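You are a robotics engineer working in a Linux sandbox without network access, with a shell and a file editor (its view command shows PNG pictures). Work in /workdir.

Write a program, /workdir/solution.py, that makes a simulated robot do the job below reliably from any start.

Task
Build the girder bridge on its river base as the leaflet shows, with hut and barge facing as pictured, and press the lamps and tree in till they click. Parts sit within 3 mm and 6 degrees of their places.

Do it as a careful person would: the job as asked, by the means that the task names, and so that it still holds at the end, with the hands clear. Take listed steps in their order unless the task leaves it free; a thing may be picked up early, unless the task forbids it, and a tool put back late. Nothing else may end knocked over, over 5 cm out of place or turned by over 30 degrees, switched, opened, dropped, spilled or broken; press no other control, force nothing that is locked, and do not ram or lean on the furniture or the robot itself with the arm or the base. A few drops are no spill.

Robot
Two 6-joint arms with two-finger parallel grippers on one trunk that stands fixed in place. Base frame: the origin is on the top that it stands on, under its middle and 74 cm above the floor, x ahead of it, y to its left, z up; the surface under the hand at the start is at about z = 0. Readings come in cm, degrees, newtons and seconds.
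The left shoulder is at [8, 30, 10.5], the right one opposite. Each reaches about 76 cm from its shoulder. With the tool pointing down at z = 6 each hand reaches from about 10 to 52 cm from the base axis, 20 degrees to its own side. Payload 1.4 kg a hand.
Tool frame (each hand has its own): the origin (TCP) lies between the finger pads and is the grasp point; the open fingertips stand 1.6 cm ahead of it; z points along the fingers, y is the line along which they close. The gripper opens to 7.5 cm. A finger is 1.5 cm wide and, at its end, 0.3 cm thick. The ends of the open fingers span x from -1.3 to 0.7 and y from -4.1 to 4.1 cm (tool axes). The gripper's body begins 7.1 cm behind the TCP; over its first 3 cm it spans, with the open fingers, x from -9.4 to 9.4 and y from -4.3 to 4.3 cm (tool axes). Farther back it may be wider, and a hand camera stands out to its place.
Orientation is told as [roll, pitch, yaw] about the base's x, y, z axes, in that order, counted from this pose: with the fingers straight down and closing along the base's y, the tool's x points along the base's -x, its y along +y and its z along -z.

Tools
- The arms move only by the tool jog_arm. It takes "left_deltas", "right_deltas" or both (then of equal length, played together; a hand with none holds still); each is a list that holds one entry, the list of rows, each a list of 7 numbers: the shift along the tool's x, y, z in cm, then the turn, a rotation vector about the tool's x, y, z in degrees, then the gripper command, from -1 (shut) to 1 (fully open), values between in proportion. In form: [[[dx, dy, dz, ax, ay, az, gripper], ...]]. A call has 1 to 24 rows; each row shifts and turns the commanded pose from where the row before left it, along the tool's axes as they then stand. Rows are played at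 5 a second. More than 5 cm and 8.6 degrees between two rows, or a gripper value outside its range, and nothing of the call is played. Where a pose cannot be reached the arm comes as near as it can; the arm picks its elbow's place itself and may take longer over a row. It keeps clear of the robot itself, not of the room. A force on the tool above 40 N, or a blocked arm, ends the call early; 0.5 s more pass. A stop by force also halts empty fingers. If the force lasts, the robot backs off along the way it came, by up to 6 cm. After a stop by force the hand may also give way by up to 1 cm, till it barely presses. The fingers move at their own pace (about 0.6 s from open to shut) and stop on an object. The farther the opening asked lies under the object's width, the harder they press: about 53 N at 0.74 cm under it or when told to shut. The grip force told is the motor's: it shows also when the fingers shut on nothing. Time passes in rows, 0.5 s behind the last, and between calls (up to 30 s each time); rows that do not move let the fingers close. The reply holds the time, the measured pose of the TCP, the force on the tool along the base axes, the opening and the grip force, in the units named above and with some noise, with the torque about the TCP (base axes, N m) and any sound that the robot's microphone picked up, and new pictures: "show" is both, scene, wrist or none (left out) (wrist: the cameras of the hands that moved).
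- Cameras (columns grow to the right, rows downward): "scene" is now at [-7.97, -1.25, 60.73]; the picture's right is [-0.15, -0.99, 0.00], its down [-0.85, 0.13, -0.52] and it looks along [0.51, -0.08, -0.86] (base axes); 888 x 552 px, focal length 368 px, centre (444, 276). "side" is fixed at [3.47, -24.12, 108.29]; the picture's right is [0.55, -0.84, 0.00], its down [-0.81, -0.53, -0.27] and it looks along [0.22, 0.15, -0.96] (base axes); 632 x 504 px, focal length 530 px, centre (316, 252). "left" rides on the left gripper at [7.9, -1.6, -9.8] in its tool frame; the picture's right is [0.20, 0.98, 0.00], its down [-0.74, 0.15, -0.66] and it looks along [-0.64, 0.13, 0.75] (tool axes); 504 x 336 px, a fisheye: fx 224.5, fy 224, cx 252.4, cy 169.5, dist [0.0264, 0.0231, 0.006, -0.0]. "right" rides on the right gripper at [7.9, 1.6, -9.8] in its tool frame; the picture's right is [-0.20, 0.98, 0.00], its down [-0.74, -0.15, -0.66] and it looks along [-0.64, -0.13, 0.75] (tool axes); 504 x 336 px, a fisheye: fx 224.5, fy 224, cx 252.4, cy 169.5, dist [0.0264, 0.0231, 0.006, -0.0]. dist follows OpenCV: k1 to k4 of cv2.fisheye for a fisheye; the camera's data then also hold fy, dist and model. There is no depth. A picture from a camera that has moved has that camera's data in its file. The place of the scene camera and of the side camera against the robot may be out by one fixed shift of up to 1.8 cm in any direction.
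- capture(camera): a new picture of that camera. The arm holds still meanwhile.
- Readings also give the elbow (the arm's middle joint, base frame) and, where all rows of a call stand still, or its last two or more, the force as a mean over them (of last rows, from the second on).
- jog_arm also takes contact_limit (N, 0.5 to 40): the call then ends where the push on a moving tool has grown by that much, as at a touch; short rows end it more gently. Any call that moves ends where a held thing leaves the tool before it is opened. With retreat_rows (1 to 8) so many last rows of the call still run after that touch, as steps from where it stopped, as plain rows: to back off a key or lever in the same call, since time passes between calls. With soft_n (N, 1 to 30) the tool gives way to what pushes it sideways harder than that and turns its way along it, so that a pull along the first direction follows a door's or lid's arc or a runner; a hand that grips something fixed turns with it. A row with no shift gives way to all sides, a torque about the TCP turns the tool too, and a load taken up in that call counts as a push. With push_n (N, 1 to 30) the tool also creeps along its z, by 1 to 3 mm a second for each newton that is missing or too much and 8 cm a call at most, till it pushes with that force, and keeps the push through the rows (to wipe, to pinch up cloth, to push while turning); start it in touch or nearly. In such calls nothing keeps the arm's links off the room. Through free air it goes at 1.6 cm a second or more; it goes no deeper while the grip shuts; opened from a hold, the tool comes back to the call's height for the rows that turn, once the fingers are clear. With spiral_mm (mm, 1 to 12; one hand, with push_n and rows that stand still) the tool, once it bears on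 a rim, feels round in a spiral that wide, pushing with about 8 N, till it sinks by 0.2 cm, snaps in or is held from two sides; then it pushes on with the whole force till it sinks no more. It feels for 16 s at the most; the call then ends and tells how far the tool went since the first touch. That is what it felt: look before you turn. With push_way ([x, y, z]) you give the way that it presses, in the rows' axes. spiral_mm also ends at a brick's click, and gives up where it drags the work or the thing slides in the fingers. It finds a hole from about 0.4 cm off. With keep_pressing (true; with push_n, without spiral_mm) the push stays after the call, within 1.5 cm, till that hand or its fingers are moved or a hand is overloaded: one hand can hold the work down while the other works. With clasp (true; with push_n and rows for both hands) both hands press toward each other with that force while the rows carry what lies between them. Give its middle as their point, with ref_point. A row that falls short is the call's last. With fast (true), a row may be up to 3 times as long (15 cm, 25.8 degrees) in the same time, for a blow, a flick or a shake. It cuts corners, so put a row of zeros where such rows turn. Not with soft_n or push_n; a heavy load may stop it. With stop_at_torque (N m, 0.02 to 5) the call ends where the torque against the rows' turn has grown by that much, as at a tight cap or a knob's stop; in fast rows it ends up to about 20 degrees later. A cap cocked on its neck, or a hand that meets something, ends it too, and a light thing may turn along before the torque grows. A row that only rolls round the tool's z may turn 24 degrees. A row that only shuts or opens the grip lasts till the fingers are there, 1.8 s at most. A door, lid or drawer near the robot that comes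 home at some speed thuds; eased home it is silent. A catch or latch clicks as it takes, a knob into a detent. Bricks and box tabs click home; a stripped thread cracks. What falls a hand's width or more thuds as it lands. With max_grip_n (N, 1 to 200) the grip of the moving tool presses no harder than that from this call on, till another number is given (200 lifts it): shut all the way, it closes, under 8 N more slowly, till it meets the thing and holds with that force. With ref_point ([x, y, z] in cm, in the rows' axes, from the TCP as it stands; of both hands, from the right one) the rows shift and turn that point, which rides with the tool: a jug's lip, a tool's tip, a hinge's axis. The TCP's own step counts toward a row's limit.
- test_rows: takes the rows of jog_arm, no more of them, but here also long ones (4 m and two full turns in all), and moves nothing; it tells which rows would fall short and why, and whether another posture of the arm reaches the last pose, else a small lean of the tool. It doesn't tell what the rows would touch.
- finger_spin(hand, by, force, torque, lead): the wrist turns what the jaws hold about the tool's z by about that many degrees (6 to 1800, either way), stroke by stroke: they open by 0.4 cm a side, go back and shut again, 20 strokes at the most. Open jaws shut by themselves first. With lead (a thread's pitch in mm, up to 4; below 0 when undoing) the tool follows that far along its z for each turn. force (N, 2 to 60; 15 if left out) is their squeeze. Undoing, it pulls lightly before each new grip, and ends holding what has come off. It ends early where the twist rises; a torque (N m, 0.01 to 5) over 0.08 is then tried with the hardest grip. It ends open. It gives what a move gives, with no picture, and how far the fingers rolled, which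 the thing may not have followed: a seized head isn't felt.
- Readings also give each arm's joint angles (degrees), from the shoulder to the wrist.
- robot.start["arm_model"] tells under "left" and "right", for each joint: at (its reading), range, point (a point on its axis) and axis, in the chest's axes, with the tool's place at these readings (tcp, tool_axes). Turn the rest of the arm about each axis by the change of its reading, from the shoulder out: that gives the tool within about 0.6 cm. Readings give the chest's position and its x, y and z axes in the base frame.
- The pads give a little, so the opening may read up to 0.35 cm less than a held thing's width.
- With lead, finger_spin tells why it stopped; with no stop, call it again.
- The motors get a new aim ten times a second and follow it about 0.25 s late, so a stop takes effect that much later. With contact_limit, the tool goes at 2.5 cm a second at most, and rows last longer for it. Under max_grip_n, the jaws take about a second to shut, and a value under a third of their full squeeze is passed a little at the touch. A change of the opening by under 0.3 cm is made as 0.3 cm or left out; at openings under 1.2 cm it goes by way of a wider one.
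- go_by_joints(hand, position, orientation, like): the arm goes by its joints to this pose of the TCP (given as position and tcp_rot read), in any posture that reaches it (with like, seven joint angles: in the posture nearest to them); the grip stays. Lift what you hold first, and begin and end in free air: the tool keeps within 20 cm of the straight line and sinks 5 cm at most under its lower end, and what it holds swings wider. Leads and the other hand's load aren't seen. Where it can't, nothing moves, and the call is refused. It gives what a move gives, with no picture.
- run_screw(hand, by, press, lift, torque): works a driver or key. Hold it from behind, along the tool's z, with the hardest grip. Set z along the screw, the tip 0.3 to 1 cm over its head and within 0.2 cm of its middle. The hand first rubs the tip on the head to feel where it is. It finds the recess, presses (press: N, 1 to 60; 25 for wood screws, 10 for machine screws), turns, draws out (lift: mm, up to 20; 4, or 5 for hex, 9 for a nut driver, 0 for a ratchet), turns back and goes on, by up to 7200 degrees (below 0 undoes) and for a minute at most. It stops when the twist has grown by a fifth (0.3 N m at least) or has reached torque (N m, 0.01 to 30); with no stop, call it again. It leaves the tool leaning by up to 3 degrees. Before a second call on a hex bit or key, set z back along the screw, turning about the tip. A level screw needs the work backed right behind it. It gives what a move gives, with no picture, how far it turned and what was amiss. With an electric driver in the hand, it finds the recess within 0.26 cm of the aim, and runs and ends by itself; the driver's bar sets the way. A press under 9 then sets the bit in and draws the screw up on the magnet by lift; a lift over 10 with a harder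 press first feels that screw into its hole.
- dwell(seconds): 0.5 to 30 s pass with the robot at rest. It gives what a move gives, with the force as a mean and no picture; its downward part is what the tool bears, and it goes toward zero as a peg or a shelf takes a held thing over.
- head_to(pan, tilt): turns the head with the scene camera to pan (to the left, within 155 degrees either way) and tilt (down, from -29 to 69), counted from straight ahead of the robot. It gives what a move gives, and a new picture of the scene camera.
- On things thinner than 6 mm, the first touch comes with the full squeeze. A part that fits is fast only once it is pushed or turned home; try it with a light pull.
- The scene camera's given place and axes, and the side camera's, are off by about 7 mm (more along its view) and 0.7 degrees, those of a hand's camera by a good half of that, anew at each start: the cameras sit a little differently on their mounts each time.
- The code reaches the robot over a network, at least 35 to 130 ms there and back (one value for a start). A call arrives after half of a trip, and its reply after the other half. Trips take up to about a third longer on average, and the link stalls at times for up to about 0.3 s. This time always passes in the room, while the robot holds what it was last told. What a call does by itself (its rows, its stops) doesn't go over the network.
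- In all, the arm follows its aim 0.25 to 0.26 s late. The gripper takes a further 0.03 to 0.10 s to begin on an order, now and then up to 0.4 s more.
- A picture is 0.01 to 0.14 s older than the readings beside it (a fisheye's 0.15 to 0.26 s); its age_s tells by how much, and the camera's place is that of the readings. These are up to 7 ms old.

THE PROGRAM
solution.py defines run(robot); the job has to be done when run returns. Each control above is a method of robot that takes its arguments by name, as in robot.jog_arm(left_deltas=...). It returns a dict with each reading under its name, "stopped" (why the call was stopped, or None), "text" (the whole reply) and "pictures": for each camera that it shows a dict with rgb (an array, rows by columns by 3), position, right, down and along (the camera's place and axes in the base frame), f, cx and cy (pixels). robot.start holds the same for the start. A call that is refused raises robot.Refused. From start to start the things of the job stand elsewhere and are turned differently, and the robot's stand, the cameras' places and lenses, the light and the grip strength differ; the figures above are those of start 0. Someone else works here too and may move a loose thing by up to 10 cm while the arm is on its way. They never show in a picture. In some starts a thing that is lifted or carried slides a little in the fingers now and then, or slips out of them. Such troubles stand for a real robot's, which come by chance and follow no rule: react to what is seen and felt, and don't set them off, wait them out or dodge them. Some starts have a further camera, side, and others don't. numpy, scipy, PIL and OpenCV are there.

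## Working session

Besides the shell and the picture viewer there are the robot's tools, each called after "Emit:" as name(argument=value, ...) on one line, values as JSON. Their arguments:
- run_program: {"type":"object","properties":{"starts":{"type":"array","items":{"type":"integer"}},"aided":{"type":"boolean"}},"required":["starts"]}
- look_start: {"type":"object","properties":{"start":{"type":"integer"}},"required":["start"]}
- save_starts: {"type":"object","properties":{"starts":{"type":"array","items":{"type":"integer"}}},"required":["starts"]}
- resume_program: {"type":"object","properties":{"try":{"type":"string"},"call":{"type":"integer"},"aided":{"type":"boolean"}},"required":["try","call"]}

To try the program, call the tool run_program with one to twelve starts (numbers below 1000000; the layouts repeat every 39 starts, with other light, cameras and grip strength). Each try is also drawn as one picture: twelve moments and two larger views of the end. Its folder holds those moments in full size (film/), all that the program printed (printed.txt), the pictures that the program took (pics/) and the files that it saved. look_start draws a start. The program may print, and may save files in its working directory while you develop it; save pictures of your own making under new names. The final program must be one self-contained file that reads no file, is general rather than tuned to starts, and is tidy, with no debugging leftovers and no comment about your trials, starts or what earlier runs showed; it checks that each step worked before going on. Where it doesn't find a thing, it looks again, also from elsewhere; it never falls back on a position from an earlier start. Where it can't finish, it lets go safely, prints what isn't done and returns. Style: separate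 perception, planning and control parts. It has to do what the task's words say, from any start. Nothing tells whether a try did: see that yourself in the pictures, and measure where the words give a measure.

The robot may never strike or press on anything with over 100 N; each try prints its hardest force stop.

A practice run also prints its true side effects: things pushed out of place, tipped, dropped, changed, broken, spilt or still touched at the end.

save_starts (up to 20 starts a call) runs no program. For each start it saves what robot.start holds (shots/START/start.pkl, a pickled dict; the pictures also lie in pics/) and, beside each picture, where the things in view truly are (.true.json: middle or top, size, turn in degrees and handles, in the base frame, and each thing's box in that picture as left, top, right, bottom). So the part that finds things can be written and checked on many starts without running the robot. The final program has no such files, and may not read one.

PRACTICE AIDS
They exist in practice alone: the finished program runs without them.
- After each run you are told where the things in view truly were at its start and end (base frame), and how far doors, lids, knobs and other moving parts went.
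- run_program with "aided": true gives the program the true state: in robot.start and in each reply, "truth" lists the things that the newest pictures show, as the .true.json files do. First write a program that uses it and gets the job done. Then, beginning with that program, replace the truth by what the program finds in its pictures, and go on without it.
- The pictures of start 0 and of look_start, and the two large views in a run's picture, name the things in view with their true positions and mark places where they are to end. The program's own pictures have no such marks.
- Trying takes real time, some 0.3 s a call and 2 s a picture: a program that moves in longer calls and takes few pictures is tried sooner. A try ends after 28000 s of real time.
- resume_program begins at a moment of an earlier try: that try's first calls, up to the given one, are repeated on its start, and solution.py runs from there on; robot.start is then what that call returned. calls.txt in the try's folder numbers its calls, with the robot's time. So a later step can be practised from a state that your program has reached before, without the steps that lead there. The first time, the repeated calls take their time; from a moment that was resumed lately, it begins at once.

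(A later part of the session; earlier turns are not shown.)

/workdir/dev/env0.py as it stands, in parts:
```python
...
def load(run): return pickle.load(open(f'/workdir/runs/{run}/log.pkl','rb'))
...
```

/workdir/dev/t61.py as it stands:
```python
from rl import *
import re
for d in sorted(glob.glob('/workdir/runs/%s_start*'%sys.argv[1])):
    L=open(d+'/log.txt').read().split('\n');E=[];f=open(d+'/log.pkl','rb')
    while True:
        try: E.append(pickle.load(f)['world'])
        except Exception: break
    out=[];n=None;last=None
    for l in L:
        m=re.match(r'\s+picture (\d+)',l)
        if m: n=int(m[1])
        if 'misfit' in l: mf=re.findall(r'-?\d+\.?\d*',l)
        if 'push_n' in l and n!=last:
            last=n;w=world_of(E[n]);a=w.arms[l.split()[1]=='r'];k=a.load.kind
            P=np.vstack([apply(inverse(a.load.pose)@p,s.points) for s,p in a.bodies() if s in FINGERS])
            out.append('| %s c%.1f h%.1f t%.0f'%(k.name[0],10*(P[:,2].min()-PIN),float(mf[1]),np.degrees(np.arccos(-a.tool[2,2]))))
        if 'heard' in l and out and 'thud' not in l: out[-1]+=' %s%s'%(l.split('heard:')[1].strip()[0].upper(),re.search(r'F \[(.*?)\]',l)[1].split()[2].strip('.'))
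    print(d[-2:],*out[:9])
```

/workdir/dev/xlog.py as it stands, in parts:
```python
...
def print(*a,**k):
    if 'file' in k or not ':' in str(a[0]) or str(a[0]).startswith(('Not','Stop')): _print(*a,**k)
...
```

```bash
cd /workdir; cat src/c_arm.py
```

```text
class Arm:
    """Kinematics of one arm, with a model of how far it truly is from what its motors tell.

    The error model is a shift and turn of the arm's foot, an offset and a sag for each joint, and a shift and
    turn of the camera on its mount. It is learned from pictures of the base and of the arm's own fingers.
    """

    UPPER, FORE, KINK, WRIST = 26.4, math.hypot(24.5, 6), math.atan2(6, 24.5), 7.4
    TOOL = np.array([4.4, 0, 16.63])
    MASSES = ((1, (0, 0, 13.2), 1.2), (2, (-3, 0, 12.2), 1.0), (3, (0, 0, 2.2), 0.45), (4, (0, 0, 0), 0.4),
              (5, (-4, 0, -10), 0.8))
    FOOT, OFFSET, SAG, MOUNT = slice(0, 6), slice(6, 12), slice(12, 18), slice(18, 24)
    USUAL = np.concatenate([[0, 0, 0, 0, -DEG, 0], np.array([0, 0.6, -0.6, 0, 0, 0]) * DEG,
                            np.array([0, 0.035, 0.09, 0.25, 0.95, 1.0]) * DEG, np.zeros(6)])
    SPREAD = np.concatenate([[1.2, 1.2, 0.3], np.array([0.3, 0.4, 0.5]) * DEG,
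                             np.array([0.8, 0.5, 0.5, 2, 2.5, 2]) * DEG,
                             np.array([0.01, 0.02, 0.06, 0.1, 0.3, 1.0]) * DEG, [0.4] * 3, [0.5 * DEG] * 3])

    def __init__(self, hand, told_mount):
        self.hand, self.side, self.told_mount = hand, 1 if hand == "left" else -1, told_mount
        self.stand, self.parked = np.eye(4), np.array([85 * self.side, 12, 70, 70, 0, 0]) * DEG
        self.joints, self.gap, self.load = np.zeros(6), WIDEST, None
        self.hold = self.firm_hold = np.eye(4)  # the load's pose in the tool: as last seen, and as it was gripped
        self.foot = shift(5.98, 30 * self.side + 0.01, 10.5)
        self.low = np.array([-171.5 if hand == "left" else -146.5, -86.5, 31.5, -86.5, -86.5, -116.5]) * DEG
        self.high = np.array([146.5 if hand == "left" else 171.5, 116.5, 173.5, 86.5, 86.5, 116.5]) * DEG
        self.errors = self.USUAL.copy()
        self.sightings, self.finger_sightings = [], []
        self.covariance = np.diag(self.SPREAD ** 2)

    def told_links(self, joints):
        """The frames of the six links, the last one being the tool's, for one or many sets of joint angles."""
        q = np.moveaxis(np.asarray(joints, float), -1, 0)
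        steps = (turn(2, q[0]), shift(x=2) @ turn(1, q[1]), shift(z=self.UPPER) @ turn(1, q[2]),
                 shift(-6, 0, 24.5) @ turn(1, q[3]), shift(z=self.WRIST) @ turn(0, q[4]),
                 turn(2, q[5]) @ shift(*self.TOOL))
        return np.stack(list(itertools.accumulate(steps, np.matmul, initial=self.foot))[1:], axis=-3)

    def told_tool(self, joints):
        return self.told_links(joints)[..., 5, :, :]

    def told_joints(self, tool):
        """Inverse kinematics for one or many poses; not-a-number where the pose is too far."""
        rotation = tool[..., :3, :3]
        centre = tool[..., :3, 3] - rotation @ self.TOOL - self.foot[:3, 3]
        swing = np.arctan2(centre[..., 1], centre[..., 0])
        local = turn(2, -swing)[..., :3, :3] @ rotation
        lean = -np.arcsin(np.clip(local[..., 1, 2], -1, 1))
        pitch = np.arctan2(local[..., 0, 2], local[..., 2, 2]) % (2 * math.pi)
        rest = (turn(0, -lean) @ turn(1, -pitch))[..., :3, :3] @ local
        out = np.hypot(centre[..., 0], centre[..., 1]) - 2 - self.WRIST * np.sin(pitch)
        up = centre[..., 2] - self.WRIST * np.cos(pitch)
        cosine = (out ** 2 + up ** 2 - self.UPPER ** 2 - self.FORE ** 2) / (2 * self.UPPER * self.FORE)
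        elbow = np.arccos(np.where(np.abs(cosine) < 1, cosine, np.nan))
        shoulder = np.arctan2(out, up) - np.arctan2(self.FORE * np.sin(elbow), self.UPPER + self.FORE * cosine)
        return np.stack([swing, shoulder, elbow + self.KINK, pitch - shoulder - elbow - self.KINK, lean,
                         np.arctan2(rest[..., 1, 0], rest[..., 0, 0])], axis=-1)

    def _slack(self, joints, errors):
        """True minus told joint angles."""
        links = self.told_links(joints)
        torque, weight, moment = np.zeros(np.shape(joints)), 0.0, 0.0
        for number, place, mass in self.MASSES[::-1]:
            link = links[..., number, :3, :]
            weight, moment = weight + 0.098 * mass, moment + 0.098 * mass * (link @ (*place, 1))
            lever, axis = moment - weight * link[..., 3], link[..., (2, 1, 1, 1, 0, 2)[number]]
            torque[..., number] = lever[..., 0] * axis[..., 1] - lever[..., 1] * axis[..., 0]
        return errors[self.OFFSET] + errors[self.SAG] * torque

    def _stand(self, errors):
        return self.stand @ self.foot @ twist(errors[self.FOOT]) @ inverse(self.foot)

    def links(self, joints, errors=None):
        """Where the links truly are at these told joint angles."""
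        errors = self.errors if errors is None else errors
        return self._stand(errors) @ self.told_links(joints + self._slack(joints, errors))

    @property
    def tool(self):
        return self.links(self.joints)[5]

    def frames(self, joints, gap):
        """The poses of the links, the camera, the two fingers and the load for many sets of joint angles.

        Two more follow: where, seen from the hand, the robot takes its own base and this arm's upper link to be.
        """
        links, told = self.links(joints), self.told_links(joints)
        believed = links[:, 5:] @ inverse(told[:, 5:])
        riders = links[:, 5:] @ np.array([self.mount, np.eye(4), np.eye(4), self.hold])
        riders[:, 1:3, :3, 3] += riders[:, 1:3, :3, 1] * np.reshape(gap, (-1, 1, 1)) * [[0.5], [-0.5]]
        return np.concatenate([links, riders, believed, believed @ told[:, 1:2]], axis=1)

    def bodies(self, joints=None):
        return list(zip(ARM_SHAPES, self.frames(np.array([self.joints if joints is None else joints]), self.gap)[0]))

    def joints_for(self, tool):
        """The told joint angles at which the tool truly has this pose."""
        true = self.told_joints(inverse(self._stand(self.errors)) @ tool)
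        return true - self._slack(true - self.errors[self.OFFSET], self.errors)

    def leeway(self, joints):
        """The angle left to the nearest joint limit, or to where the wrist comes over the first joint's axis."""
        slants = np.cumsum(joints[..., 1:4], axis=-1) - (0, self.KINK, 0)
        off_axis = (np.sin(slants) @ (self.UPPER, self.FORE, self.WRIST) - 3) / self.FORE
        to_limit = np.minimum(joints - self.low, self.high - joints).min(axis=-1)
        return np.nan_to_num(np.minimum(to_limit, off_axis), nan=-1.0)

    def feasible(self, joints):
        """The nearest joint angles within the limits that leave the fingertips, or the load's foot, in place."""
        def place(angles):
            return apply(self.told_tool(angles), [self.hold[:3, 3] if self.load else FINGERTIP]).swapaxes(-1, -2)

        near = np.clip(joints, self.low, self.high)
        slopes = np.concatenate([place(near + step) - place(near) for step in 1e-4 * np.eye(6)[:3]], axis=-1) / 1e-4
        for _ in range(2):
            near[..., :3] += np.linalg.solve(slopes, place(joints) - place(near))[..., 0]
        return np.clip(near, self.low, self.high)

    @property
    def mount(self):
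        return self.told_mount @ twist(self.errors[self.MOUNT])

    def _camera(self, joints, errors):
        return self.links(joints, errors)[..., 5, :, :] @ self.told_mount @ twist(errors[self.MOUNT])

    def _camera_slopes(self, joints):
        """The camera poses, and how they move in their own axes with each error."""
        poses = self._camera(joints, self.errors)
        moved = [small_twist(inverse(poses) @ self._camera(joints, self.errors + step)) / 1e-5
                 for step in np.eye(len(self.errors)) * 1e-5]
        return poses, np.stack(moved, axis=-1)

    def camera_doubt(self):
        """The covariance of the camera's present pose in its own axes."""
        slopes = self._camera_slopes(self.joints)[1]
        return slopes @ self.covariance @ slopes.T + doubt_of(0.05, 0.1)

    def learn_camera(self, seen_pose, information):
        """Takes in where a picture shows the camera to be; information is in the camera's axes."""
        weight = np.linalg.inv(np.linalg.inv(information / 2 + np.eye(6) * 1e-3) + doubt_of(0.04, 0.06))
        self.sightings = [old for old in self.sightings if np.abs(old[0] - self.joints).max() > 4 * DEG]
        self.sightings.append((self.joints, seen_pose, weight))
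        self._solve()

    def learn_mount(self, seen_mount, information):
        """Takes in where a picture shows the camera to sit against the fingers."""
        weight = np.linalg.inv(np.linalg.inv(information / 4 + np.eye(6) * 1e-3) + doubt_of(0.06, 0.15))
        self.finger_sightings.append((untwist(inverse(self.told_mount) @ seen_mount), weight))
        self._solve()

    def _solve(self):
        """Robust least squares over all sightings."""
        for _ in range(6):
            terms = [(np.eye(24)[self.MOUNT], seen - self.errors[self.MOUNT], weight)
                     for seen, weight in self.finger_sightings]
            if self.sightings:
                joints, seen, weights = (np.array(column) for column in zip(*self.sightings))
                poses, slopes = self._camera_slopes(joints)
                terms += zip(slopes, small_twist(inverse(poses) @ seen), weights)
            information, pull = np.diag(self.SPREAD ** -2), (self.USUAL - self.errors) / self.SPREAD ** 2
            for slopes, miss, weight in terms:
                weighted = slopes.T @ weight / math.sqrt(1 + miss @ weight @ miss / 12)
                information, pull = information + weighted @ slopes, pull + weighted @ miss
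            self.covariance = np.linalg.inv(information)
            step = self.covariance @ pull
            self.errors = self.errors + step
            if step @ pull < 0.3:
                break
```

```bash
cd /workdir; sed -n 278,313p src/g_plan.py; cat dev/t64.py; cat dev/t62.py; cat dev/ed.py; cat dev/env.py
```

```text
def posture_costs(arm, tools):
    """How awkward tool poses are for an arm; infinite where it cannot take them."""
    joints = arm.joints_for(tools)
    leeway = arm.leeway(joints) / DEG
    overlook = tools[:, 2, :3] @ unit(arm.mount[:3, 3])
    costs = (0.2 + (np.maximum(12.5 - leeway, 0) / 9) ** 2 + 1.5 * (1 + tools[:, 2, 2])
             + 5 * np.maximum(0.45 - overlook, 0) + 0.3 * joints[:, 4] ** 2)
    return np.where(leeway > 1.5, costs, np.inf)


class Transfer:
    """Finds the cheapest chain of stances that brings a part to one of the goal poses.

    The graph has a node for each stop (a pose in which the part rests) and for each hold (an arm with a grasp).
    Stops link the holds that work there, and holds of different arms are linked by hand-overs in the air.
    Links are first priced by the arm's posture alone and examined only when the cheapest route uses them.
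    """

    HANDOVER, PASSING_SPARE, BATCH = 7.0, 2.0, 32

    def __init__(self, world, part, goals, stopovers=(), skew=False, handovers=False, shunned=()):
        self.world, self.part, self.goals = world, part, list(range(1, len(goals) + 1))
        self.spaces = {arm: Space(world.obstacles([arm, part], parked=True)) for arm in world.arms}
        self.itself = Space([(part.kind.shape, np.eye(4), 0.0)])
        self.grasps, self.widths, self.grasp_costs = grasps_of(part.kind)
        holder = world.holder(part)
        if holder:
            self.grasps = np.concatenate([self.grasps, [inverse(holder.hold)]])
            self.widths, self.grasp_costs = np.append(self.widths, holder.gap + 0.2), np.append(self.grasp_costs, 0)
        self.count, self.twins = len(self.grasps), part.kind.symmetries[::6 if part.kind.round else 1]
        self.stops = [Stop(part.kind, part.pose, skew=skew), *goals, *stopovers]
        for stop in self.stops:
            stop.costs = np.hstack([self._estimate(stop, arm, shunned) for arm in world.arms])
            stop.examined = np.zeros(stop.costs.shape, bool)
        if holder:
"""drop recovery: t64.py from to"""
from sim0 import *
import env
def case(n):
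    g=np.random.default_rng(n);env.RANDOM=np.random.default_rng(n);w=truth_world(int(g.integers(1,39)));w.wary=False
    for k,xy in ((BARGE,(6,25.5)),(TREE,(15,29)),(HUT,(15,40)),(PIER,(15,-30))):
        if k in w.missing(): w.parts.append(part_(k,k.settled(shift(*xy)),.3))
    for a in w.arms: a.joints=a.parked
    i=n%len(SEATS)
    for s in SEATS[:i]:
        if not w.loose(s.kind): w.parts.append(part_(s.kind,s.pose,0))
        w.loose(s.kind)[0].settle_in(s)
    s=SEATS[i];k=s.kind;p=w.loose(k)[0];a=p.centre[:2];sp=Space([(x,y,0) for x,y,_ in w.obstacles([p,TABLE,BOARD,BASE,RACKS,*w.arms])])
    while True:
        xy=a+g.uniform()*(s.pose[:2,3]-a)+g.normal(0,4,2);R=k.steady_rests;R=[r for r in R if r[2,2]<.9] or R
        P=k.settled(shift(*xy)@turn(2,g.uniform(0,7))@R[g.integers(len(R))])
        if sp.room_at(apply(P,skin(k.shape,.7)),1).min()>0 and xy[1]<53: break
    p.pose,p.slack=P,.3;return w,s,p
if __name__=='__main__':
  for n in (range(int(sys.argv[1]),int(sys.argv[2])) if sys.argv[1]!='l' else map(int,sys.argv[2].split(','))):
    w,s,p=case(n);t=time.time();T=plan_transfer(w,s,[p],[])
    print(n,p.kind.name[:4],'%.0f,%.0f'%tuple(p.centre[:2]),'t%.0f'%np.degrees(np.arccos(np.clip(p.pose[2,2],-1,1))),'%.0f/%d%s'%(T.cost,len(T.chain)//2,'*'*(sum(x.in_air for x in T.chain)//2)) if T else 'FAIL'+('' if plan_setting_aside(w,p,[]) else '!'),'%.0fs'%(time.time()-t),flush=True)
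from rl import *
np.set_printoptions(precision=1)
def why(w,p,n=6):
  g=Stop(p.kind,p.pose,skew=True);G,W,C=grasps_of(p.kind)
  for a in w.arms:
    sp=Space(w.obstacles([a,p],parked=True));I=lattice(range(len(g.rests)),range(len(G))).astype(int);T=g.tools(I[:,0],G[I[:,1]])
    J=a.joints_for(T);lee=a.leeway(J)/DEG;ok=np.flatnonzero(lee>-8)
    if not len(ok): continue
    F=a.frames(J[ok],W[I[ok,1]]+g.spares[I[ok,0]]);room=arm_room(sp,F)
    print(a.hand,(lee>1.5).sum(),distance(p.centre[:2],(a.stand@a.foot)[:2,3]),np.degrees(np.arctan2(p.pose[1,0],p.pose[0,0])))
    for k in np.argsort(-np.minimum(lee[ok]-1.5,room*6))[:n]:
        i=ok[k];ob=min(w.obstacles([a,p],parked=True),key=lambda o:Space([o]).clearance(arm_probe(),F[[k]],2)[0])
        print('  lee %.1f room %.2f t%.0f'%(lee[i],room[k],np.degrees(np.arccos(-T[i,2,2]))),J[i]/DEG,I[i,0],apply(G[I[i,1]],FINGERTIP),[n for n in 'LEAFLET TABLE ROOM BOARD BASE'.split() if globals()[n] is ob[0]])
if __name__=='__main__':
  w,v=restore(shots(rn('12_83'))[212]);p=[p for p in w.parts if p.kind is BARGE][0];w.wary=False;why(w,p)
  w,v=restore(shots(rn('12_48'))[84]);p=[p for p in w.parts if p.kind is PIER and not p.seat][0];w.wary=False;why(w,p,3)
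def sub(path,a,b,n=1):
    path='/workdir/src/'+[f for f in __import__('os').listdir('/workdir/src') if f.startswith(path)][0] if '/' not in path else path
    s=open(path).read(); assert s.count(a)>=1,(path,a); assert n==0 or s.count(a)==1,('many',path,a); open(path,'w').write(s.replace(a,b))
def between(path,a,b,new):
    path='/workdir/src/'+[f for f in __import__('os').listdir('/workdir/src') if f.startswith(path)][0] if '/' not in path else path
    s=open(path).read(); i=s.index(a); j=s.index(b,i+1) if b else len(s); open(path,'w').write(s[:i]+new+s[j:])
import sys,glob;sys.path[:0]=['/workdir/dev','/workdir']
for f in sorted(glob.glob('/workdir/src/*.py')): exec(compile(open(f).read(),f,'exec'))
import pickle,time,kin0
from sheet import sheet,lab
np.set_printoptions(precision=3,suppress=True,linewidth=200,legacy='1.25')
def load(run): return pickle.load(open(f'/workdir/runs/{run}/log.pkl','rb'))
def wire(im,v,bodies,z=1,col=(0,255,255),off=(0,0)):
    for S,P in bodies:
        E=apply(P,S.edges[:,:1]+(S.edges[:,1:]-S.edges[:,:1])*np.linspace(0,1,6)[:,None]);ok=((E-v.eye)@v.pose[:3,2]>.5).all(1)
        cv2.polylines(im,list(np.round(((v.project(E[ok])-off+.5)*z-.5)*16).astype(np.int32)),False,col,1,cv2.LINE_AA,4)
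    return im
```

```bash
cd /workdir; cat src/i_survey.py; python -c "
import pickle
s=pickle.load(open('shots/5/start.pkl','rb'))
m=s['arm_model']['left']
print({k:(v if k in ('at','range') else '') for k,v in m.items()})"
```

```text
class Surveyor:
    """Finds the kit and its parts with the cameras of head and hands."""

    CLOSE = 34

    def __init__(self, rig):
        self.rig, self.world, self.pan, self.clutter = rig, rig.world, 0.0, []

    def get_bearings(self):
        """Finds the river base, and shows it to each hand from three sides, from which the arm's errors are learned."""
        rig, world = self.rig, self.world
        for arm in world.arms:
            rig.unfold(arm)
        pan = rig.reply["head pan, tilt"][0]
        if not any(rig.gaze(pan + more, tilt) for tilt in (57, 45) for more in (0, 25, -25, 50, -50)):
            raise Setback("the river base is not to be seen")
        self.pan = 0.7 * math.atan2(*inverse(world.stand)[1::-1, 3]) / DEG
        for arm in world.arms:
            target, eyes = np.array([-3, np.clip((arm.stand @ arm.foot)[1, 3], -8, 8), 3]), []
            while len(arm.sightings) < 3 and len(eyes) < 7:
                view = self.look_at(target, unlike=eyes, arms=[arm], nearest=24)
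                eyes.append(view.eye if view else target)

    def look_at(self, target, without=(), unlike=(), arms=None, nearest=19):
        """A view of a point from whichever hand gets a good one most easily; None if neither does."""
        rig, world = self.rig, self.world
        options = [(cost + 0.5 * (joint_distance(arm.joints, arm.parked) < 3), arm, joints) for arm in arms or world.arms
                   for cost, joints in itertools.islice(plan_views(world, arm, target, nearest, without, unlike), 0, 9, 4)]
        for _, arm, joints in sorted(options, key=lambda option: option[0]):
            try:
                rig.make_way(arm)
                rig.travel(arm, joints, WIDEST)
                return rig.look(arm)
            except Setback:
                continue
        return None

    def update(self):
        """Sees whether the loose parts are still where they were, and finds those that are not."""
        if self.world.loose():
            audit(self.world, self.rig.gaze(self.pan))
        self.take_stock()

    def inspect(self, part, seat, view=None):
        """A view that shows a part in its seat: the given one, or a close one from one of three sides; else None.

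        The hut is looked at from the front, as it looks the same either way round from above and from its gables.
        """
        centre = apply(seat.pose, seat.kind.shape.centre)
        eyes = list(centre + [(0, 0, 1), (0, 1, 1), (0, -1, 1), (1, 0, 1)]) if seat.kind is HUT else []
        for number in range(4):
            if number:
                view = self.look_at(centre, [part], eyes, nearest=17)
            if view and is_seated(self.world, part, seat, view):
                return view
            eyes += [view.eye] if view else []
        return None

    def review(self):
        """Puts in doubt those of the uppermost loose-fitting parts that are no longer seen in their seats."""
        view = None
        for part in filter(None, (self.world.seated(seat) for seat in SEATS if seat.kind in (*GIRDERS, BARGE, HUT))):
            still_good = view and distance(view.eye, part.centre) < 27 and visible_share(self.world, part, view) > 0.6
            view = self.inspect(part, part.seat, view if still_good else None)
            if not view:
                part.question()

    def take_stock(self):
        """Looks until all parts are sure, or all places have been seen."""
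        world, search, hint = self.world, None, None
        while world.missing():
            doubtful = sorted(world.doubtful(), key=lambda part: (part.kind in world.missing()) + part.clarity)
            if doubtful:
                hint = doubtful[-1].centre if hint is None and not world.wary else hint
                self.examine(doubtful[-1])
                continue
            search = search or self.search(hint)
            if not next(search, False):
                break
        world.parts, world.wary = [part for part in world.parts if part.sure], False

    def examine(self, part):
        """Looks closely at a doubtful part, and settles what it and others near it are, if the view is enough for that."""
        world = self.world
        view = self.look_at(part.centre, [part], [seen.eye for seen in part.views])
        if view is None:
            world.parts.remove(part)
            return
        for other in sorted(world.doubtful(), key=lambda other: distance(other.centre, view.eye)):
            if other is part or (not other.views and distance(other.centre, view.eye) < self.CLOSE
                                 and visible_share(world, other, view) > 0.8):
                trust, lead = appraise(world, other, view)
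                looks = min(len(other.views), 4) - 1
                if trust > (0.59, 0.53, 0.49, 0.45)[looks] and lead > (1.2, 1.1, 1.05, 1)[looks]:
                    other.sure, other.slack = True, 0.3
                elif trust < (0.33, 0.39, 0.43, 1)[looks] and other is part:
                    world.parts.remove(part)
                    self.clutter.append(part.centre)

    def search(self, hint):
        """Adds doubtful parts from one picture after another: from the head, then of the ground that is least known."""
        rig, world = self.rig, self.world
        rig.make_way(None)
        world.wary = True
        places = lattice(np.arange(TABLE.low[0] + 2, TABLE.high[0] - 2, 2.5), np.arange(CABLES_Y - 8, TABLE.high[1], 2.5), [1.2])
        places[:, 2] += ground_height(*places.T[:2])
        room = Space(world.obstacles([*world.arms, World.LOW_AIR])).room_at(places, 1)
        reach = np.min([distance(places, (arm.stand @ arm.foot)[:3, 3]) for arm in world.arms], axis=0)
        places = places[(room > 0.9) & (reach < 66) & (apply(inverse(world.stand), places)[:, 0] > -4)]
        unseen = np.ones(len(places)) if hint is None else 1 + 20 * np.exp(-(distance(places, hint) / 14) ** 2)
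        neighbours = np.exp(-(distance(places[:, None], places) / 7) ** 2)
        for number in range(28):
            if number in (0, 3, 4):
                view, farthest, left = rig.gaze(self.pan + {0: 0, 3: 30, 4: -30}[number]), 200, 0.1 if number == 0 else 0.7
            else:
                best = np.argmax(unseen * (neighbours @ unseen))
                unseen *= 1 - 0.8 * neighbours[best] ** 4
                view, farthest, left = self.look_at(places[best], nearest=27), 42, 0.03
            if view:
                ranges = distance(places, view.eye)
                clear = cast(world.bodies(), view.eye, unit(places - view.eye))[0] * ranges < 1
                unseen[clear & (ranges < farthest) & view.covers(view.project(places), 25)] *= left
                discover(world, view, farthest, () if view.fisheye else self.clutter)
                yield True
{'at': [-54.86, 2.2, 0.0, 99.51, 78.0, 90.59, -54.67], 'range': [[-148.0, 173.0], [-88.0, 118.0], [0.0, 0.0], [2.0, 175.0], [-88.0, 88.0], [2.0, 178.0], [-118.0, 118.0]], 'point': '', 'axis': '', 'slides': '', 'tcp': '', 'tool_axes': ''}
```

```bash
cd /workdir; for d in runs/0{08,09,10,11,12}*; do echo "$d: $(grep -h 'left the fingers\|has slid' $d/printed.txt 2>/dev/null | cut -c1-70 | sed 's/: the.*has left the fingers/ OUT/; s/: the.*has slid.*/ slid/' | tr '\n' ';' | cut -c1-400)"; done; sed -n '/^def misfit/,/^def is_seated/p' src/e_track.py; cat dev/xlog.py
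```

```text
runs/008_start0: 
runs/008_start13: 
runs/009_start10: 
runs/009_start15: 
runs/009_start17: 
runs/009_start23: 
runs/009_start5: 
runs/009_start6: 
runs/010_start0: 
runs/010_start13: 
runs/010_start21: 
runs/010_start5: 
runs/011_start41: 
runs/011_start44: 
runs/011_start45: 
runs/011_start49: 
runs/011_start52: 
runs/011_start53: 
runs/011_start56: 
runs/011_start60: 
runs/012_start42: 
runs/012_start46: 
runs/012_start48: 
runs/012_start50: 
runs/012_start57: 
runs/012_start80: 
runs/012_start83: 
runs/012_start88: 
runs/012_start92: 
runs/012_start99: 
def misfit(kind, pose, target):
    """How far a part's foot is beside its place, and how far its lowest and highest corner are above it."""
    foot = kind.shape.points[kind.shape.points[:, 2] < 0.01]
    offsets = apply(kind.nearest_twin(pose, target), foot) - apply(target, foot)
    return np.abs(offsets[:, :2]).max(), offsets[:, 2].min(), offsets[:, 2].max()


def lies_at(kind, pose, target, tolerance, degrees=6):
    return (distance(apply(pose, kind.shape.centre), apply(target, kind.shape.centre)) < tolerance
            and angle_between(kind.nearest_twin(pose, target), target) < degrees * DEG)


def is_seated(world, part, seat, view):
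# ---- development logging
import pickle,time,traceback
np.set_printoptions(precision=2,suppress=True,linewidth=200,legacy='1.25')
LOG=open('log.txt','w');SHOTS=[];PK=open('log.pkl','wb');STATE=dict(n=0,quiet=0,e=None)
def log(*a,**k): print(*a,file=LOG,flush=True,**k)
def tw(M): return untwist(M)/[.1,.1,.1,DEG,DEG,DEG]
def wrap(owner,name):
    def deco(f):
        g=globals();old=g[name] if owner is None else getattr(owner,name)
        new=lambda *a,**k:f(old,*a,**k)
        if owner is None: g[name]=new
        else: setattr(owner,name,new)
    return deco
def flush():
    if STATE['e']: pickle.dump(STATE['e'],PK);PK.flush();STATE['e']=None
def begin(w,pic,arm):
    flush();p=dict(pic);p['rgb']=cv2.imencode('.png',np.asarray(pic['rgb'],np.uint8))[1].tobytes();STATE['e']=e=dict(pic=p,fits=[],hand=arm and arm.hand)
    log('    picture',STATE['n'],e['hand'],'cpu %.0f'%time.process_time());STATE['n']+=1;return e
def snap(w):
    return dict(stand=w.stand,head=w.head,wary=w.wary,parts=[(p.kind.name,p.pose,p.sure,p.slack,p.seat and p.seat.name) for p in w.parts],
      arms=[dict(told_mount=a.told_mount,joints=a.joints,gap=a.gap,hold=a.hold,firm_hold=a.firm_hold,errors=a.errors,covariance=a.covariance,load=w.parts.index(a.load) if a.load in w.parts else None) for a in w.arms])
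def finish(e,w,v):
    if v: e.update(pose=v.pose,kit=v.kit,doubt=v.doubt,anchored=v.anchored)
    e['world']=snap(w);return v
@wrap(None,'wrist_view')
def _(old,w,arm,pic,*a,**k): e=begin(w,pic,arm);return finish(e,w,old(w,arm,pic,*a,**k))
@wrap(None,'scene_view')
def _(old,w,pic): e=begin(w,pic,None);return finish(e,w,old(w,pic))
@wrap(Fit,'__init__')
def _(old,self,shape,guess,*a,**k):
    old(self,shape,guess,*a,**k)
    if STATE['quiet']: return
    n=next((x.name for x in KINDS if x.shape is shape),'land' if shape is LANDMARKS else 'group')
    log('      fit',n,'q%.2f n%d/%.2f'%(self.quality,self.support,self.lit_quality),tw(inverse(guess)@self.pose));STATE['e']['fits'].append((n,self.pose,self.quality))
def quietly(f,*a,**k):
    STATE['quiet']+=1
    try: return f(*a,**k)
    finally: STATE['quiet']-=1
def pd(p): return '%s %s t%.0f'%(p.kind.name,p.centre.round(1),math.acos(np.clip(p.pose[2,2],-1,1))/DEG)
@wrap(None,'discover')
def _(old,w,*a):
    n=len(w.parts);quietly(old,w,*a)
    for p in w.parts[n:]: log('  FOUND',pd(p),'q%.2f'%p.clarity)
@wrap(None,'appraise')
def _(old,w,p,v):
    k=p.kind.name;r=quietly(old,w,p,v);log('  APPRAISE',len(p.views),k[:3],'->',pd(p),'trust %.2f lead %.2f'%r);return r
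@wrap(None,'audit')
def _(old,w,v):
    b={p:p.clarity for p in w.loose()};quietly(old,w,v)
    for p in b:
        if not p.sure: log('  AUDIT',pd(p),'%.2f -> %.2f'%(b[p],p.clarity))
@wrap(Rig,'play')
def _(old,self,arm,joints=(),still=0,**o):
    try: r=old(self,arm,joints,still,**o);return r
    finally:
        extra=[l for l in self.reply['text'].split('\n') if l and not l.startswith(('time_s','left_','right_','chest','head','stops so far')) and 'joints allow' not in l]
        log('   %.1f'%self.reply['time_s'],arm.hand[0],len(joints),*[k for k in o],'miss',(arm.tool-arm.links(joints[-1])[5])[:3,3]*10 if len(joints) else '','F',self.force(arm).round(),'gap',arm.gap,*(['NOTE']+extra if extra else []))
@wrap(Setback,'__init__')
def _(old,self,*a): old(self,*a);log('  SETBACK',*a);STATE['sb']=STATE.get('sb',0)+1
@wrap(Builder,'next_seat')
def _(old,self):
    if STATE.get('sb',0)>30 or self.rig.reply['time_s']>2400: log('  SETBACK cap');return None
    return old(self)
def dump(w):
    flush();pickle.dump(snap(w),open('end.pkl','wb'));log('cpu',time.process_time())
@wrap(None,'misfit')
def _(old,k,P,T): r=old(k,P,T);log('  misfit',np.array(r)*10,(P-T)[:3,3]*10,tw(inverse(T)@k.nearest_twin(P,T))[3:]);return r
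@wrap(None,'is_seated')
def _(old,w,p,s,v): r=old(w,p,s,v);log('  SEATED' if r else '  UNSEATED',s.name);return r
@wrap(Builder,'execute')
def _(old,self,T,seat=None):
    if not T: return old(self,T,seat)
    log('PLAN',seat and seat.name,pd(T.part),'%.1f'%T.cost,*['%s%s(t%.0f w%.1f)'%(s.arm.hand[0],'*'*s.in_air,math.degrees(math.acos(-s.tool[2,2]*.999999)),s.width) if s else 'held' for s in T.chain],'t=%.0f'%self.rig.reply['time_s']);return old(self,T,seat)
@wrap(Builder,'__init__')
def _(old,self,r): old(self,r);STATE['b']=self
_print=print
def print(*a,**k):
    if 'file' in k or not ':' in str(a[0]) or str(a[0]).startswith(('Not','Stop')): _print(*a,**k)
@wrap(None,'run')
def _(old,robot):
    try: old(robot)
    except Exception: t=[l for l in traceback.format_exc().split('\n') if l.strip(' ~^')];log(*t,sep='\n');print('EXC',*t[-3:],sep='\n')
    dump(STATE['b'].world)
```

```bash
cd /workdir; cat src/e_track.py
```

```text
LANDMARKS = Group([(shape, np.eye(4)) for shape in (BASE, RACKS, BOARD)])

SEEN, SEEN_IN_HAND = 0.34, 0.28


def carried(doubt, pose, into):
    """A covariance given in the axes of one pose, in the axes of another."""
    carry = adjoint(inverse(into) @ pose)
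    return carry @ doubt @ carry.T


def blur_levels(view, doubt, pose, radius):
    """The scales, coarse to fine, at which edges must be sought for a body whose pose has this covariance."""
    reach = math.sqrt(np.trace(doubt[:3, :3]) + radius ** 2 * np.trace(doubt[3:, 3:]) / 3)
    pixels = reach / np.linalg.norm(pose[:3, 3] - view.eye) * view.focal[0]
    return (5, 3, 1.7, 1, 1) if pixels > 11 else (3, 1.7, 1, 1) if pixels > 6 else (1.7, 1, 1)


def fit_landmarks(world, view):
    """Fits base, racks and board; the result is the identity if the view's pose is right. None if they don't show."""
    sights = [(view, world.bodies([shape for shape, _ in LANDMARKS.members]))]
    rough = math.sqrt(np.trace(view.doubt[3:, 3:]) + np.trace(view.doubt[:3, :3]) / 600) * view.focal[0] > 3.5
    fits = [Fit(LANDMARKS, np.eye(4), carried(2 * view.doubt, view.pose, np.eye(4)), sights,
                (5, 3, 1.7, 1, 1) if rough else (2, 1, 1), most=520) for _ in range(3 if rough else 1)]
    best = max(fits, key=lambda fit: fit.quality)
    return best if best.quality > 0.42 and best.support > 120 else None


def scene_view(world, picture):
    """The view for a picture of the head's camera, or None. The first one that shows the kit places the robot."""
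    view, first = View(picture), world.head is None
    told = view.pose
    if first:
        kit = find_kit(view)
        if kit is None:
            return None
        world.place_robot(inverse(kit))
    view.pose, view.doubt = (world.stand @ told, doubt_of(1.4, 0.9)) if first else (world.head @ told, doubt_of(0.3, 0.4))
    fit = fit_landmarks(world, view)
    if fit:
        view.pose, view.doubt = inverse(fit.pose) @ view.pose, doubt_of(0.1, 0.15)
        world.head = view.pose @ inverse(told)
        if first:
            yaw = turn(2, untwist(world.head)[5])
            world.place_robot(shift(*(view.eye - apply(yaw, told[:3, 3]))[:2]) @ yaw)
    return None if world.head is None else view


def wrist_view(world, arm, picture, bent=False):
    """The view for a picture of a hand's camera. Unless a push bends the arm, it improves the model of its errors."""
    view = View(picture)
    if not arm.finger_sightings:
        arm.told_mount = inverse(arm.told_tool(arm.joints)) @ view.pose
    arm.joints = arm.told_joints(view.pose @ inverse(arm.told_mount))
    view.pose, view.doubt = arm.tool @ arm.mount, arm.camera_doubt()
    if arm.load:
        arm.load.pose = arm.tool @ arm.hold
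    elif len(arm.finger_sightings) < 10:
        fingers = Group([(shape, inverse(arm.tool) @ pose) for shape, pose in arm.bodies() if shape in FINGERS])
        doubt = carried(2 * arm.covariance[Arm.MOUNT, Arm.MOUNT] + doubt_of(0.05, 0.1), view.pose, arm.tool)
        fit = Fit(fingers, arm.tool, doubt, [(view, world.bodies(FINGERS))], (4, 2, 1, 1))
        if fit.quality > 0.5:
            seen = inverse(fit.pose) @ view.pose
            arm.learn_mount(seen, adjoint(seen).T @ fit.information @ adjoint(seen))
            view.pose, view.doubt = arm.tool @ arm.mount, arm.camera_doubt()
    view.doubt = view.doubt + bent * doubt_of(0.12, 0.6)
    fit = fit_landmarks(world, view)
    if fit:
        seen = inverse(fit.pose) @ view.pose
        if not bent:
            arm.learn_camera(seen, adjoint(seen).T @ fit.information @ adjoint(seen))
        view.pose, view.doubt = arm.tool @ arm.mount, carried(2 * fit.covariance, np.eye(4), seen)
        view.kit, view.anchored = view.pose @ inverse(seen), True
        if arm.load:
            arm.load.pose = arm.tool @ arm.hold
    return view


def slots_for(kind):
    return RACK_SLOTS if kind in GIRDERS else HOLDER_HOLES if kind.round else []


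def expect_resting(world, part, view, slide, spin):
    """The pose in which a view should show a part that is to be gripped, and the covariance of that pose."""
    kind, guess = part.kind, view.kit @ part.pose
    for slot in slots_for(kind):
        if lies_at(kind, part.pose, slot, 0.8, 14) and not world.holder(part):
            return (seat_offset(world, None, slot, view) @ kind.nearest_twin(slot, part.pose),
                    doubt_of((0.08, 0.08, 0.05), (3, 3, 3) if kind.round else (5, 0.4, 0.8)))
    level = any(abs(guess[2, :3] @ (rest @ twin)[2, :3]) > 0.998 for rest in kind.rests for twin in kind.symmetries)
    rise, tip = (slide, spin) if world.holder(part) else (0.1, 1.5) if level else (0.2, 3.0)
    return guess, carried(doubt_of((slide, slide, rise), (tip, tip, spin)), shift(*part.centre), guess)


def refit_resting(world, part, view, slide=0.4, spin=5.0):
    """Measures anew a part that rests near its known pose, or is in the other hand. Tells whether it was seen."""
    guess, doubt = expect_resting(world, part, view, slide, spin)
    fit = fit_part(part.kind, guess, doubt + carried(view.doubt, view.pose, guess), view, world.bodies([part]), 2)
    if fit.lit_quality < SEEN:
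        return False
    part.pose, part.slack = fit.pose, min(part.slack, 0.2)
    if holder := world.holder(part):
        holder.hold = inverse(holder.tool) @ fit.pose
    return True


def fit_part(kind, guess, doubt, view, others, tries=1, most=420, start=None):
    if kind.round:
        doubt = doubt * np.outer(*[(1, 1, 1, 1, 1, 0.01)] * 2)
    levels = blur_levels(view, doubt, guess, kind.shape.radius)
    fits = [Fit(kind.shape, guess, doubt, [(view, others)], levels, start, most) for _ in range(tries)]
    return max(fits, key=lambda fit: fit.quality)


def refit_held(world, arm, view):
    """Measures how the part sits in the fingers. Tells whether it was seen.

    It is taken to have slid only if that suits the picture clearly better, and the more so, the larger the slide.
    """
    part, guess, bodies = arm.load, arm.tool @ arm.firm_hold, world.bodies([arm.load])

    def fit(slide, sink, swing, tries, start=None):
        doubt = (carried(doubt_of((slide, 0.05, slide), swing), arm.tool @ shift(*FINGERTIP), guess)
                 + carried(doubt_of((0, 0, sink), 0), np.eye(4), guess))
        return fit_part(part.kind, guess, doubt, view, bodies, tries, start=start)

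    best = fit(0.1, 0, (1, 2, 1), 1, arm.tool @ arm.hold)
    for margin, *freedom in ((0.05, 0.12, 0.4, (1, 3, 1), 2), (0.08, 0.4, 0, (1, 9, 1), 2),
                             (0.12, 1.0, 0, (1, 22, 1), 5), (0.12, 0.4, 0, (5, 12, 15), 3)):
        if best.quality < part.clarity - margin:
            slid = fit(*freedom)
            if slid.quality > best.quality + margin and slid.lit_quality > SEEN + 0.6 * margin:
                best, arm.firm_hold = slid, inverse(arm.tool) @ slid.pose
    if best.lit_quality < SEEN_IN_HAND:
        return False
    part.pose, part.clarity, arm.hold = best.pose, max(best.quality, 0.5), inverse(arm.tool) @ best.pose
    return True


def seat_offset(world, seat, pose, view):
    """How what carries a part in this pose, in a seat or else in the rack, lies against the plan in this view."""
    hosts = [world.seated(host) for host in seat.hosts] if seat else []
    members = [(host.kind.shape, host.pose) for host in hosts] or [(BASE if seat else RACKS, np.eye(4))]
    carriers, guess = Group([(shape, inverse(pose) @ place) for shape, place in members]), view.kit @ pose
    doubt = carried(view.doubt, view.pose, guess) + doubt_of((0.08, 0.08, 0.03), (0.2, 0.2, 0.8))
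    fit = Fit(carriers, guess, doubt, [(view, world.bodies(hosts or [members[0][0]]))], (1.5, 1, 1))
    return fit.pose @ inverse(pose) if fit.quality > 0.42 and fit.support > 40 else view.kit


def misfit(kind, pose, target):
    """How far a part's foot is beside its place, and how far its lowest and highest corner are above it."""
    foot = kind.shape.points[kind.shape.points[:, 2] < 0.01]
    offsets = apply(kind.nearest_twin(pose, target), foot) - apply(target, foot)
    return np.abs(offsets[:, :2]).max(), offsets[:, 2].min(), offsets[:, 2].max()


def lies_at(kind, pose, target, tolerance, degrees=6):
    return (distance(apply(pose, kind.shape.centre), apply(target, kind.shape.centre)) < tolerance
            and angle_between(kind.nearest_twin(pose, target), target) < degrees * DEG)


def is_seated(world, part, seat, view):
    """Whether a view shows a part to sit in its seat, and the right way round."""
    kind, target = part.kind, seat_offset(world, seat, seat.pose, view) @ seat.pose
    fit = fit_part(kind, target, doubt_of(0.2, 2.5), view, world.bodies([part]), 2)
    if fit.lit_quality < SEEN + 0.03 or not lies_at(kind, fit.pose, target, 0.28):
        return False
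    if len(kind.symmetries) > 1:
        return True
    patch = Patch.around(world, view, apply(target, kind.shape.centre), [part])
    right, wrong = (Sighting(patch, kind, pose, 0.4).score for pose in (fit.pose, target @ turn(2, math.pi)))
    return wrong < (0.85 if kind is HUT else 1) * right
```

```bash
cd /workdir; for d in runs/0{08,09,10,11,12}*; do echo "$d: $(grep -h 'SETBACK.*\(left the fingers\|has slid\)' $d/log.txt 2>/dev/null | sed 's/ *SETBACK the //; s/ has left the fingers/ OUT/; s/ has slid.*/ slid/' | tr '\n' ';' | cut -c1-200)"; done; cd dev; python t61.py 012 | cut -c1-170 | head -50
```

```text
runs/008_start0: 
runs/008_start13: 
runs/009_start10: 
runs/009_start15: 
runs/009_start17: 
runs/009_start23: 
runs/009_start5: 
runs/009_start6: 
runs/010_start0: pier OUT;
runs/010_start13: abutment slid;barge slid;
runs/010_start21: 
runs/010_start5: 
runs/011_start41: 
runs/011_start44: abutment OUT;deck slid;deck slid;
runs/011_start45: straight girder slid;
runs/011_start49: footing OUT;
runs/011_start52: 
runs/011_start53: 
runs/011_start56: 
runs/011_start60: 
runs/012_start42: footing slid;pier slid;
runs/012_start46: 
runs/012_start48: pier OUT;
runs/012_start50: tree OUT;
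runs/012_start57: deck OUT;
runs/012_start80: 
runs/012_start83: 
runs/012_start88: deck slid;deck OUT;
runs/012_start92: 
runs/012_start99: abutment slid;tree slid;
42 | l c4.3 h1.2 t1 S19 | l c4.8 h1.0 t0 S14 | t c15.0 h2.9 t21 S19
46 | l c3.4 h0.1 t0 S15 | l c3.6 h2.7 t12 S14 | t c14.3 h2.8 t32 S13
48 | l c3.7 h1.4 t0 S14 | l c3.8 h-0.0 t10 S14 | t c13.8 h2.7 t21 S14
50 | l c4.2 h-0.8 t1 S15 | l c2.4 h0.9 t11 S14 | t c-14.0 h1.6 t51 | t c-14.0 h1.6 t51 S19
57 | l c2.6 h0.0 t1 S14 | l c4.9 h0.9 t10 S15 | t c-11.2 h2.9 t49 S19
80 | l c2.9 h0.8 t1 S14 | l c4.3 h2.1 t1 S15 | t c14.2 h2.6 t11 S15
83 | l c3.5 h1.5 t2 S15 | l c3.7 h0.9 t1 S14 | t c11.1 h2.9 t21 S15
88 | l c2.9 h0.6 t1 S14 | l c3.8 h1.3 t11 S18 | t c10.3 h1.2 t20 S18
92 | l c3.3 h1.1 t20 S26 P11 | l c3.0 h0.1 t20 S-7 P1 | l c3.2 h0.4 t20 S30 P12 | l c2.6 h1.0 t25 | l c1.0 h1.5 t21 S14 | t c12.6 h1.9 t21 S15
99 | l c3.1 h0.1 t1 S15 | l c2.7 h-0.3 t10 S15 | t c12.4 h4.6 t49 P1 | t c12.5 h2.2 t64 | t c-12.1 h3.3 t50 | t c-12.5 h2.9 t50 S15
```

```bash
cd /workdir; cat dev/t61.py; grep -h "PLAN.*\(lamp\|tree\)" runs/012_start{92,99,57,50}/log.txt | cut -c1-150
```

```text
from rl import *
import re
for d in sorted(glob.glob('/workdir/runs/%s_start*'%sys.argv[1])):
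    L=open(d+'/log.txt').read().split('\n');E=[];f=open(d+'/log.pkl','rb')
    while True:
        try: E.append(pickle.load(f)['world'])
        except Exception: break
    out=[];n=None;last=None
    for l in L:
        m=re.match(r'\s+picture (\d+)',l)
        if m: n=int(m[1])
        if 'misfit' in l: mf=re.findall(r'-?\d+\.?\d*',l)
        if 'push_n' in l and n!=last:
            last=n;w=world_of(E[n]);a=w.arms[l.split()[1]=='r'];k=a.load.kind
            P=np.vstack([apply(inverse(a.load.pose)@p,s.points) for s,p in a.bodies() if s in FINGERS])
            out.append('| %s c%.1f h%.1f t%.0f'%(k.name[0],10*(P[:,2].min()-PIN),float(mf[1]),np.degrees(np.arccos(-a.tool[2,2]))))
        if 'heard' in l and out and 'thud' not in l: out[-1]+=' %s%s'%(l.split('heard:')[1].strip()[0].upper(),re.search(r'F \[(.*?)\]',l)[1].split()[2].strip('.'))
    print(d[-2:],*out[:9])
PLAN left lamp lamp [-15.9  25.5   4.6] t0 4.1 l(t20 w1.4) l(t20 w1.4) t=1053
PLAN left lamp lamp [-5.1 10.7  9.4] t9 5.7 held l(t24 w1.4) t=1251
PLAN left lamp lamp [-4.8 11.2 10.2] t1 9.7 held l(t24 w1.4) t=1265
PLAN left lamp lamp [-5.4 11.1  8.8] t6 13.8 held l(t24 w1.4) t=1316
PLAN left lamp lamp [-5.  10.8 10.5] t3 16.9 held l(t20 w1.4) t=1334
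PLAN left lamp lamp [-4.9 11.1 10.6] t1 20.9 held l(t20 w1.4) t=1346
PLAN left lamp lamp [-4.9 11.2 10.3] t1 23.6 held l(t20 w1.4) t=1358
PLAN left lamp lamp [-4.7 11.2 10.8] t0 27.6 held l(t20 w1.4) t=1364
PLAN left lamp lamp [-11.   25.5   4.6] t0 5.9 r(t20 w1.4) r(t20 w1.4) t=1444
PLAN tree tree [-13.9  13.    5. ] t1 1.3 r(t20 w3.2) r(t20 w3.2) t=1560
PLAN left lamp lamp [-11.   25.5   4.7] t2 1.9 l(t2 w1.4) l(t0 w1.4) t=1624
PLAN right lamp lamp [-16.   25.4   4.6] t2 3.5 r(t12 w1.4) r(t10 w1.4) t=1671
PLAN tree tree [18.4 39.1  4.1] t0 8.9 l(t50 w3.2) l(t50 w3.2) t=1727
PLAN tree tree [ -4.6 -16.9  11. ] t1 8.4 held l(t49 w3.0) t=1938
PLAN tree tree [ -4.6 -16.9  11.2] t2 11.6 held l(t47 w3.0) t=2040
PLAN tree tree [ -4.5 -16.9  10.2] t3 19.8 held l*(t109 w3.0) r*(t58 w1.4) r(t16 w1.4) r(t54 w3.2) r(t50 w3.2) t=2062
PLAN tree tree [-15.    6.2  32. ] t82 12.8 held r(t24 w1.4) r(t54 w3.2) r(t50 w3.2) t=2105
PLAN left lamp lamp [-16.   25.6   4.6] t1 2.5 r(t1 w1.4) r(t0 w1.4) t=991
PLAN right lamp lamp [-11.   25.6   4.7] t2 3.2 r(t9 w1.4) r(t10 w1.4) t=1035
PLAN tree tree [24.1 28.1  4.4] t0 21.6 l(t40 w3.2) l*(t94 w3.2) r*(t70 w1.4) r(t16 w1.4) r(t54 w3.2) r(t50 w3.2) t=1080
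PLAN left lamp lamp [-16.   25.5   4.6] t0 2.3 l(t0 w1.4) l(t0 w1.4) t=1121
PLAN right lamp lamp [-10.9  25.5   4.6] t1 3.7 l(t11 w1.4) l(t10 w1.4) t=1168
PLAN right lamp lamp [-10.9  25.6   4.5] t1 4.6 l(t11 w1.4) l(t10 w1.4) t=1190
PLAN right lamp lamp [-10.8  25.5   4.5] t1 4.3 l(t9 w1.4) l(t10 w1.4) t=1217
PLAN tree tree [-23.7  43.4   4.2] t0 1.6 l(t30 w3.2) l(t30 w3.2) t=1270
PLAN tree tree [-16.8  34.6   2.7] t102 10.3 l(t52 w3.2) l(t50 w3.2) t=1326
```

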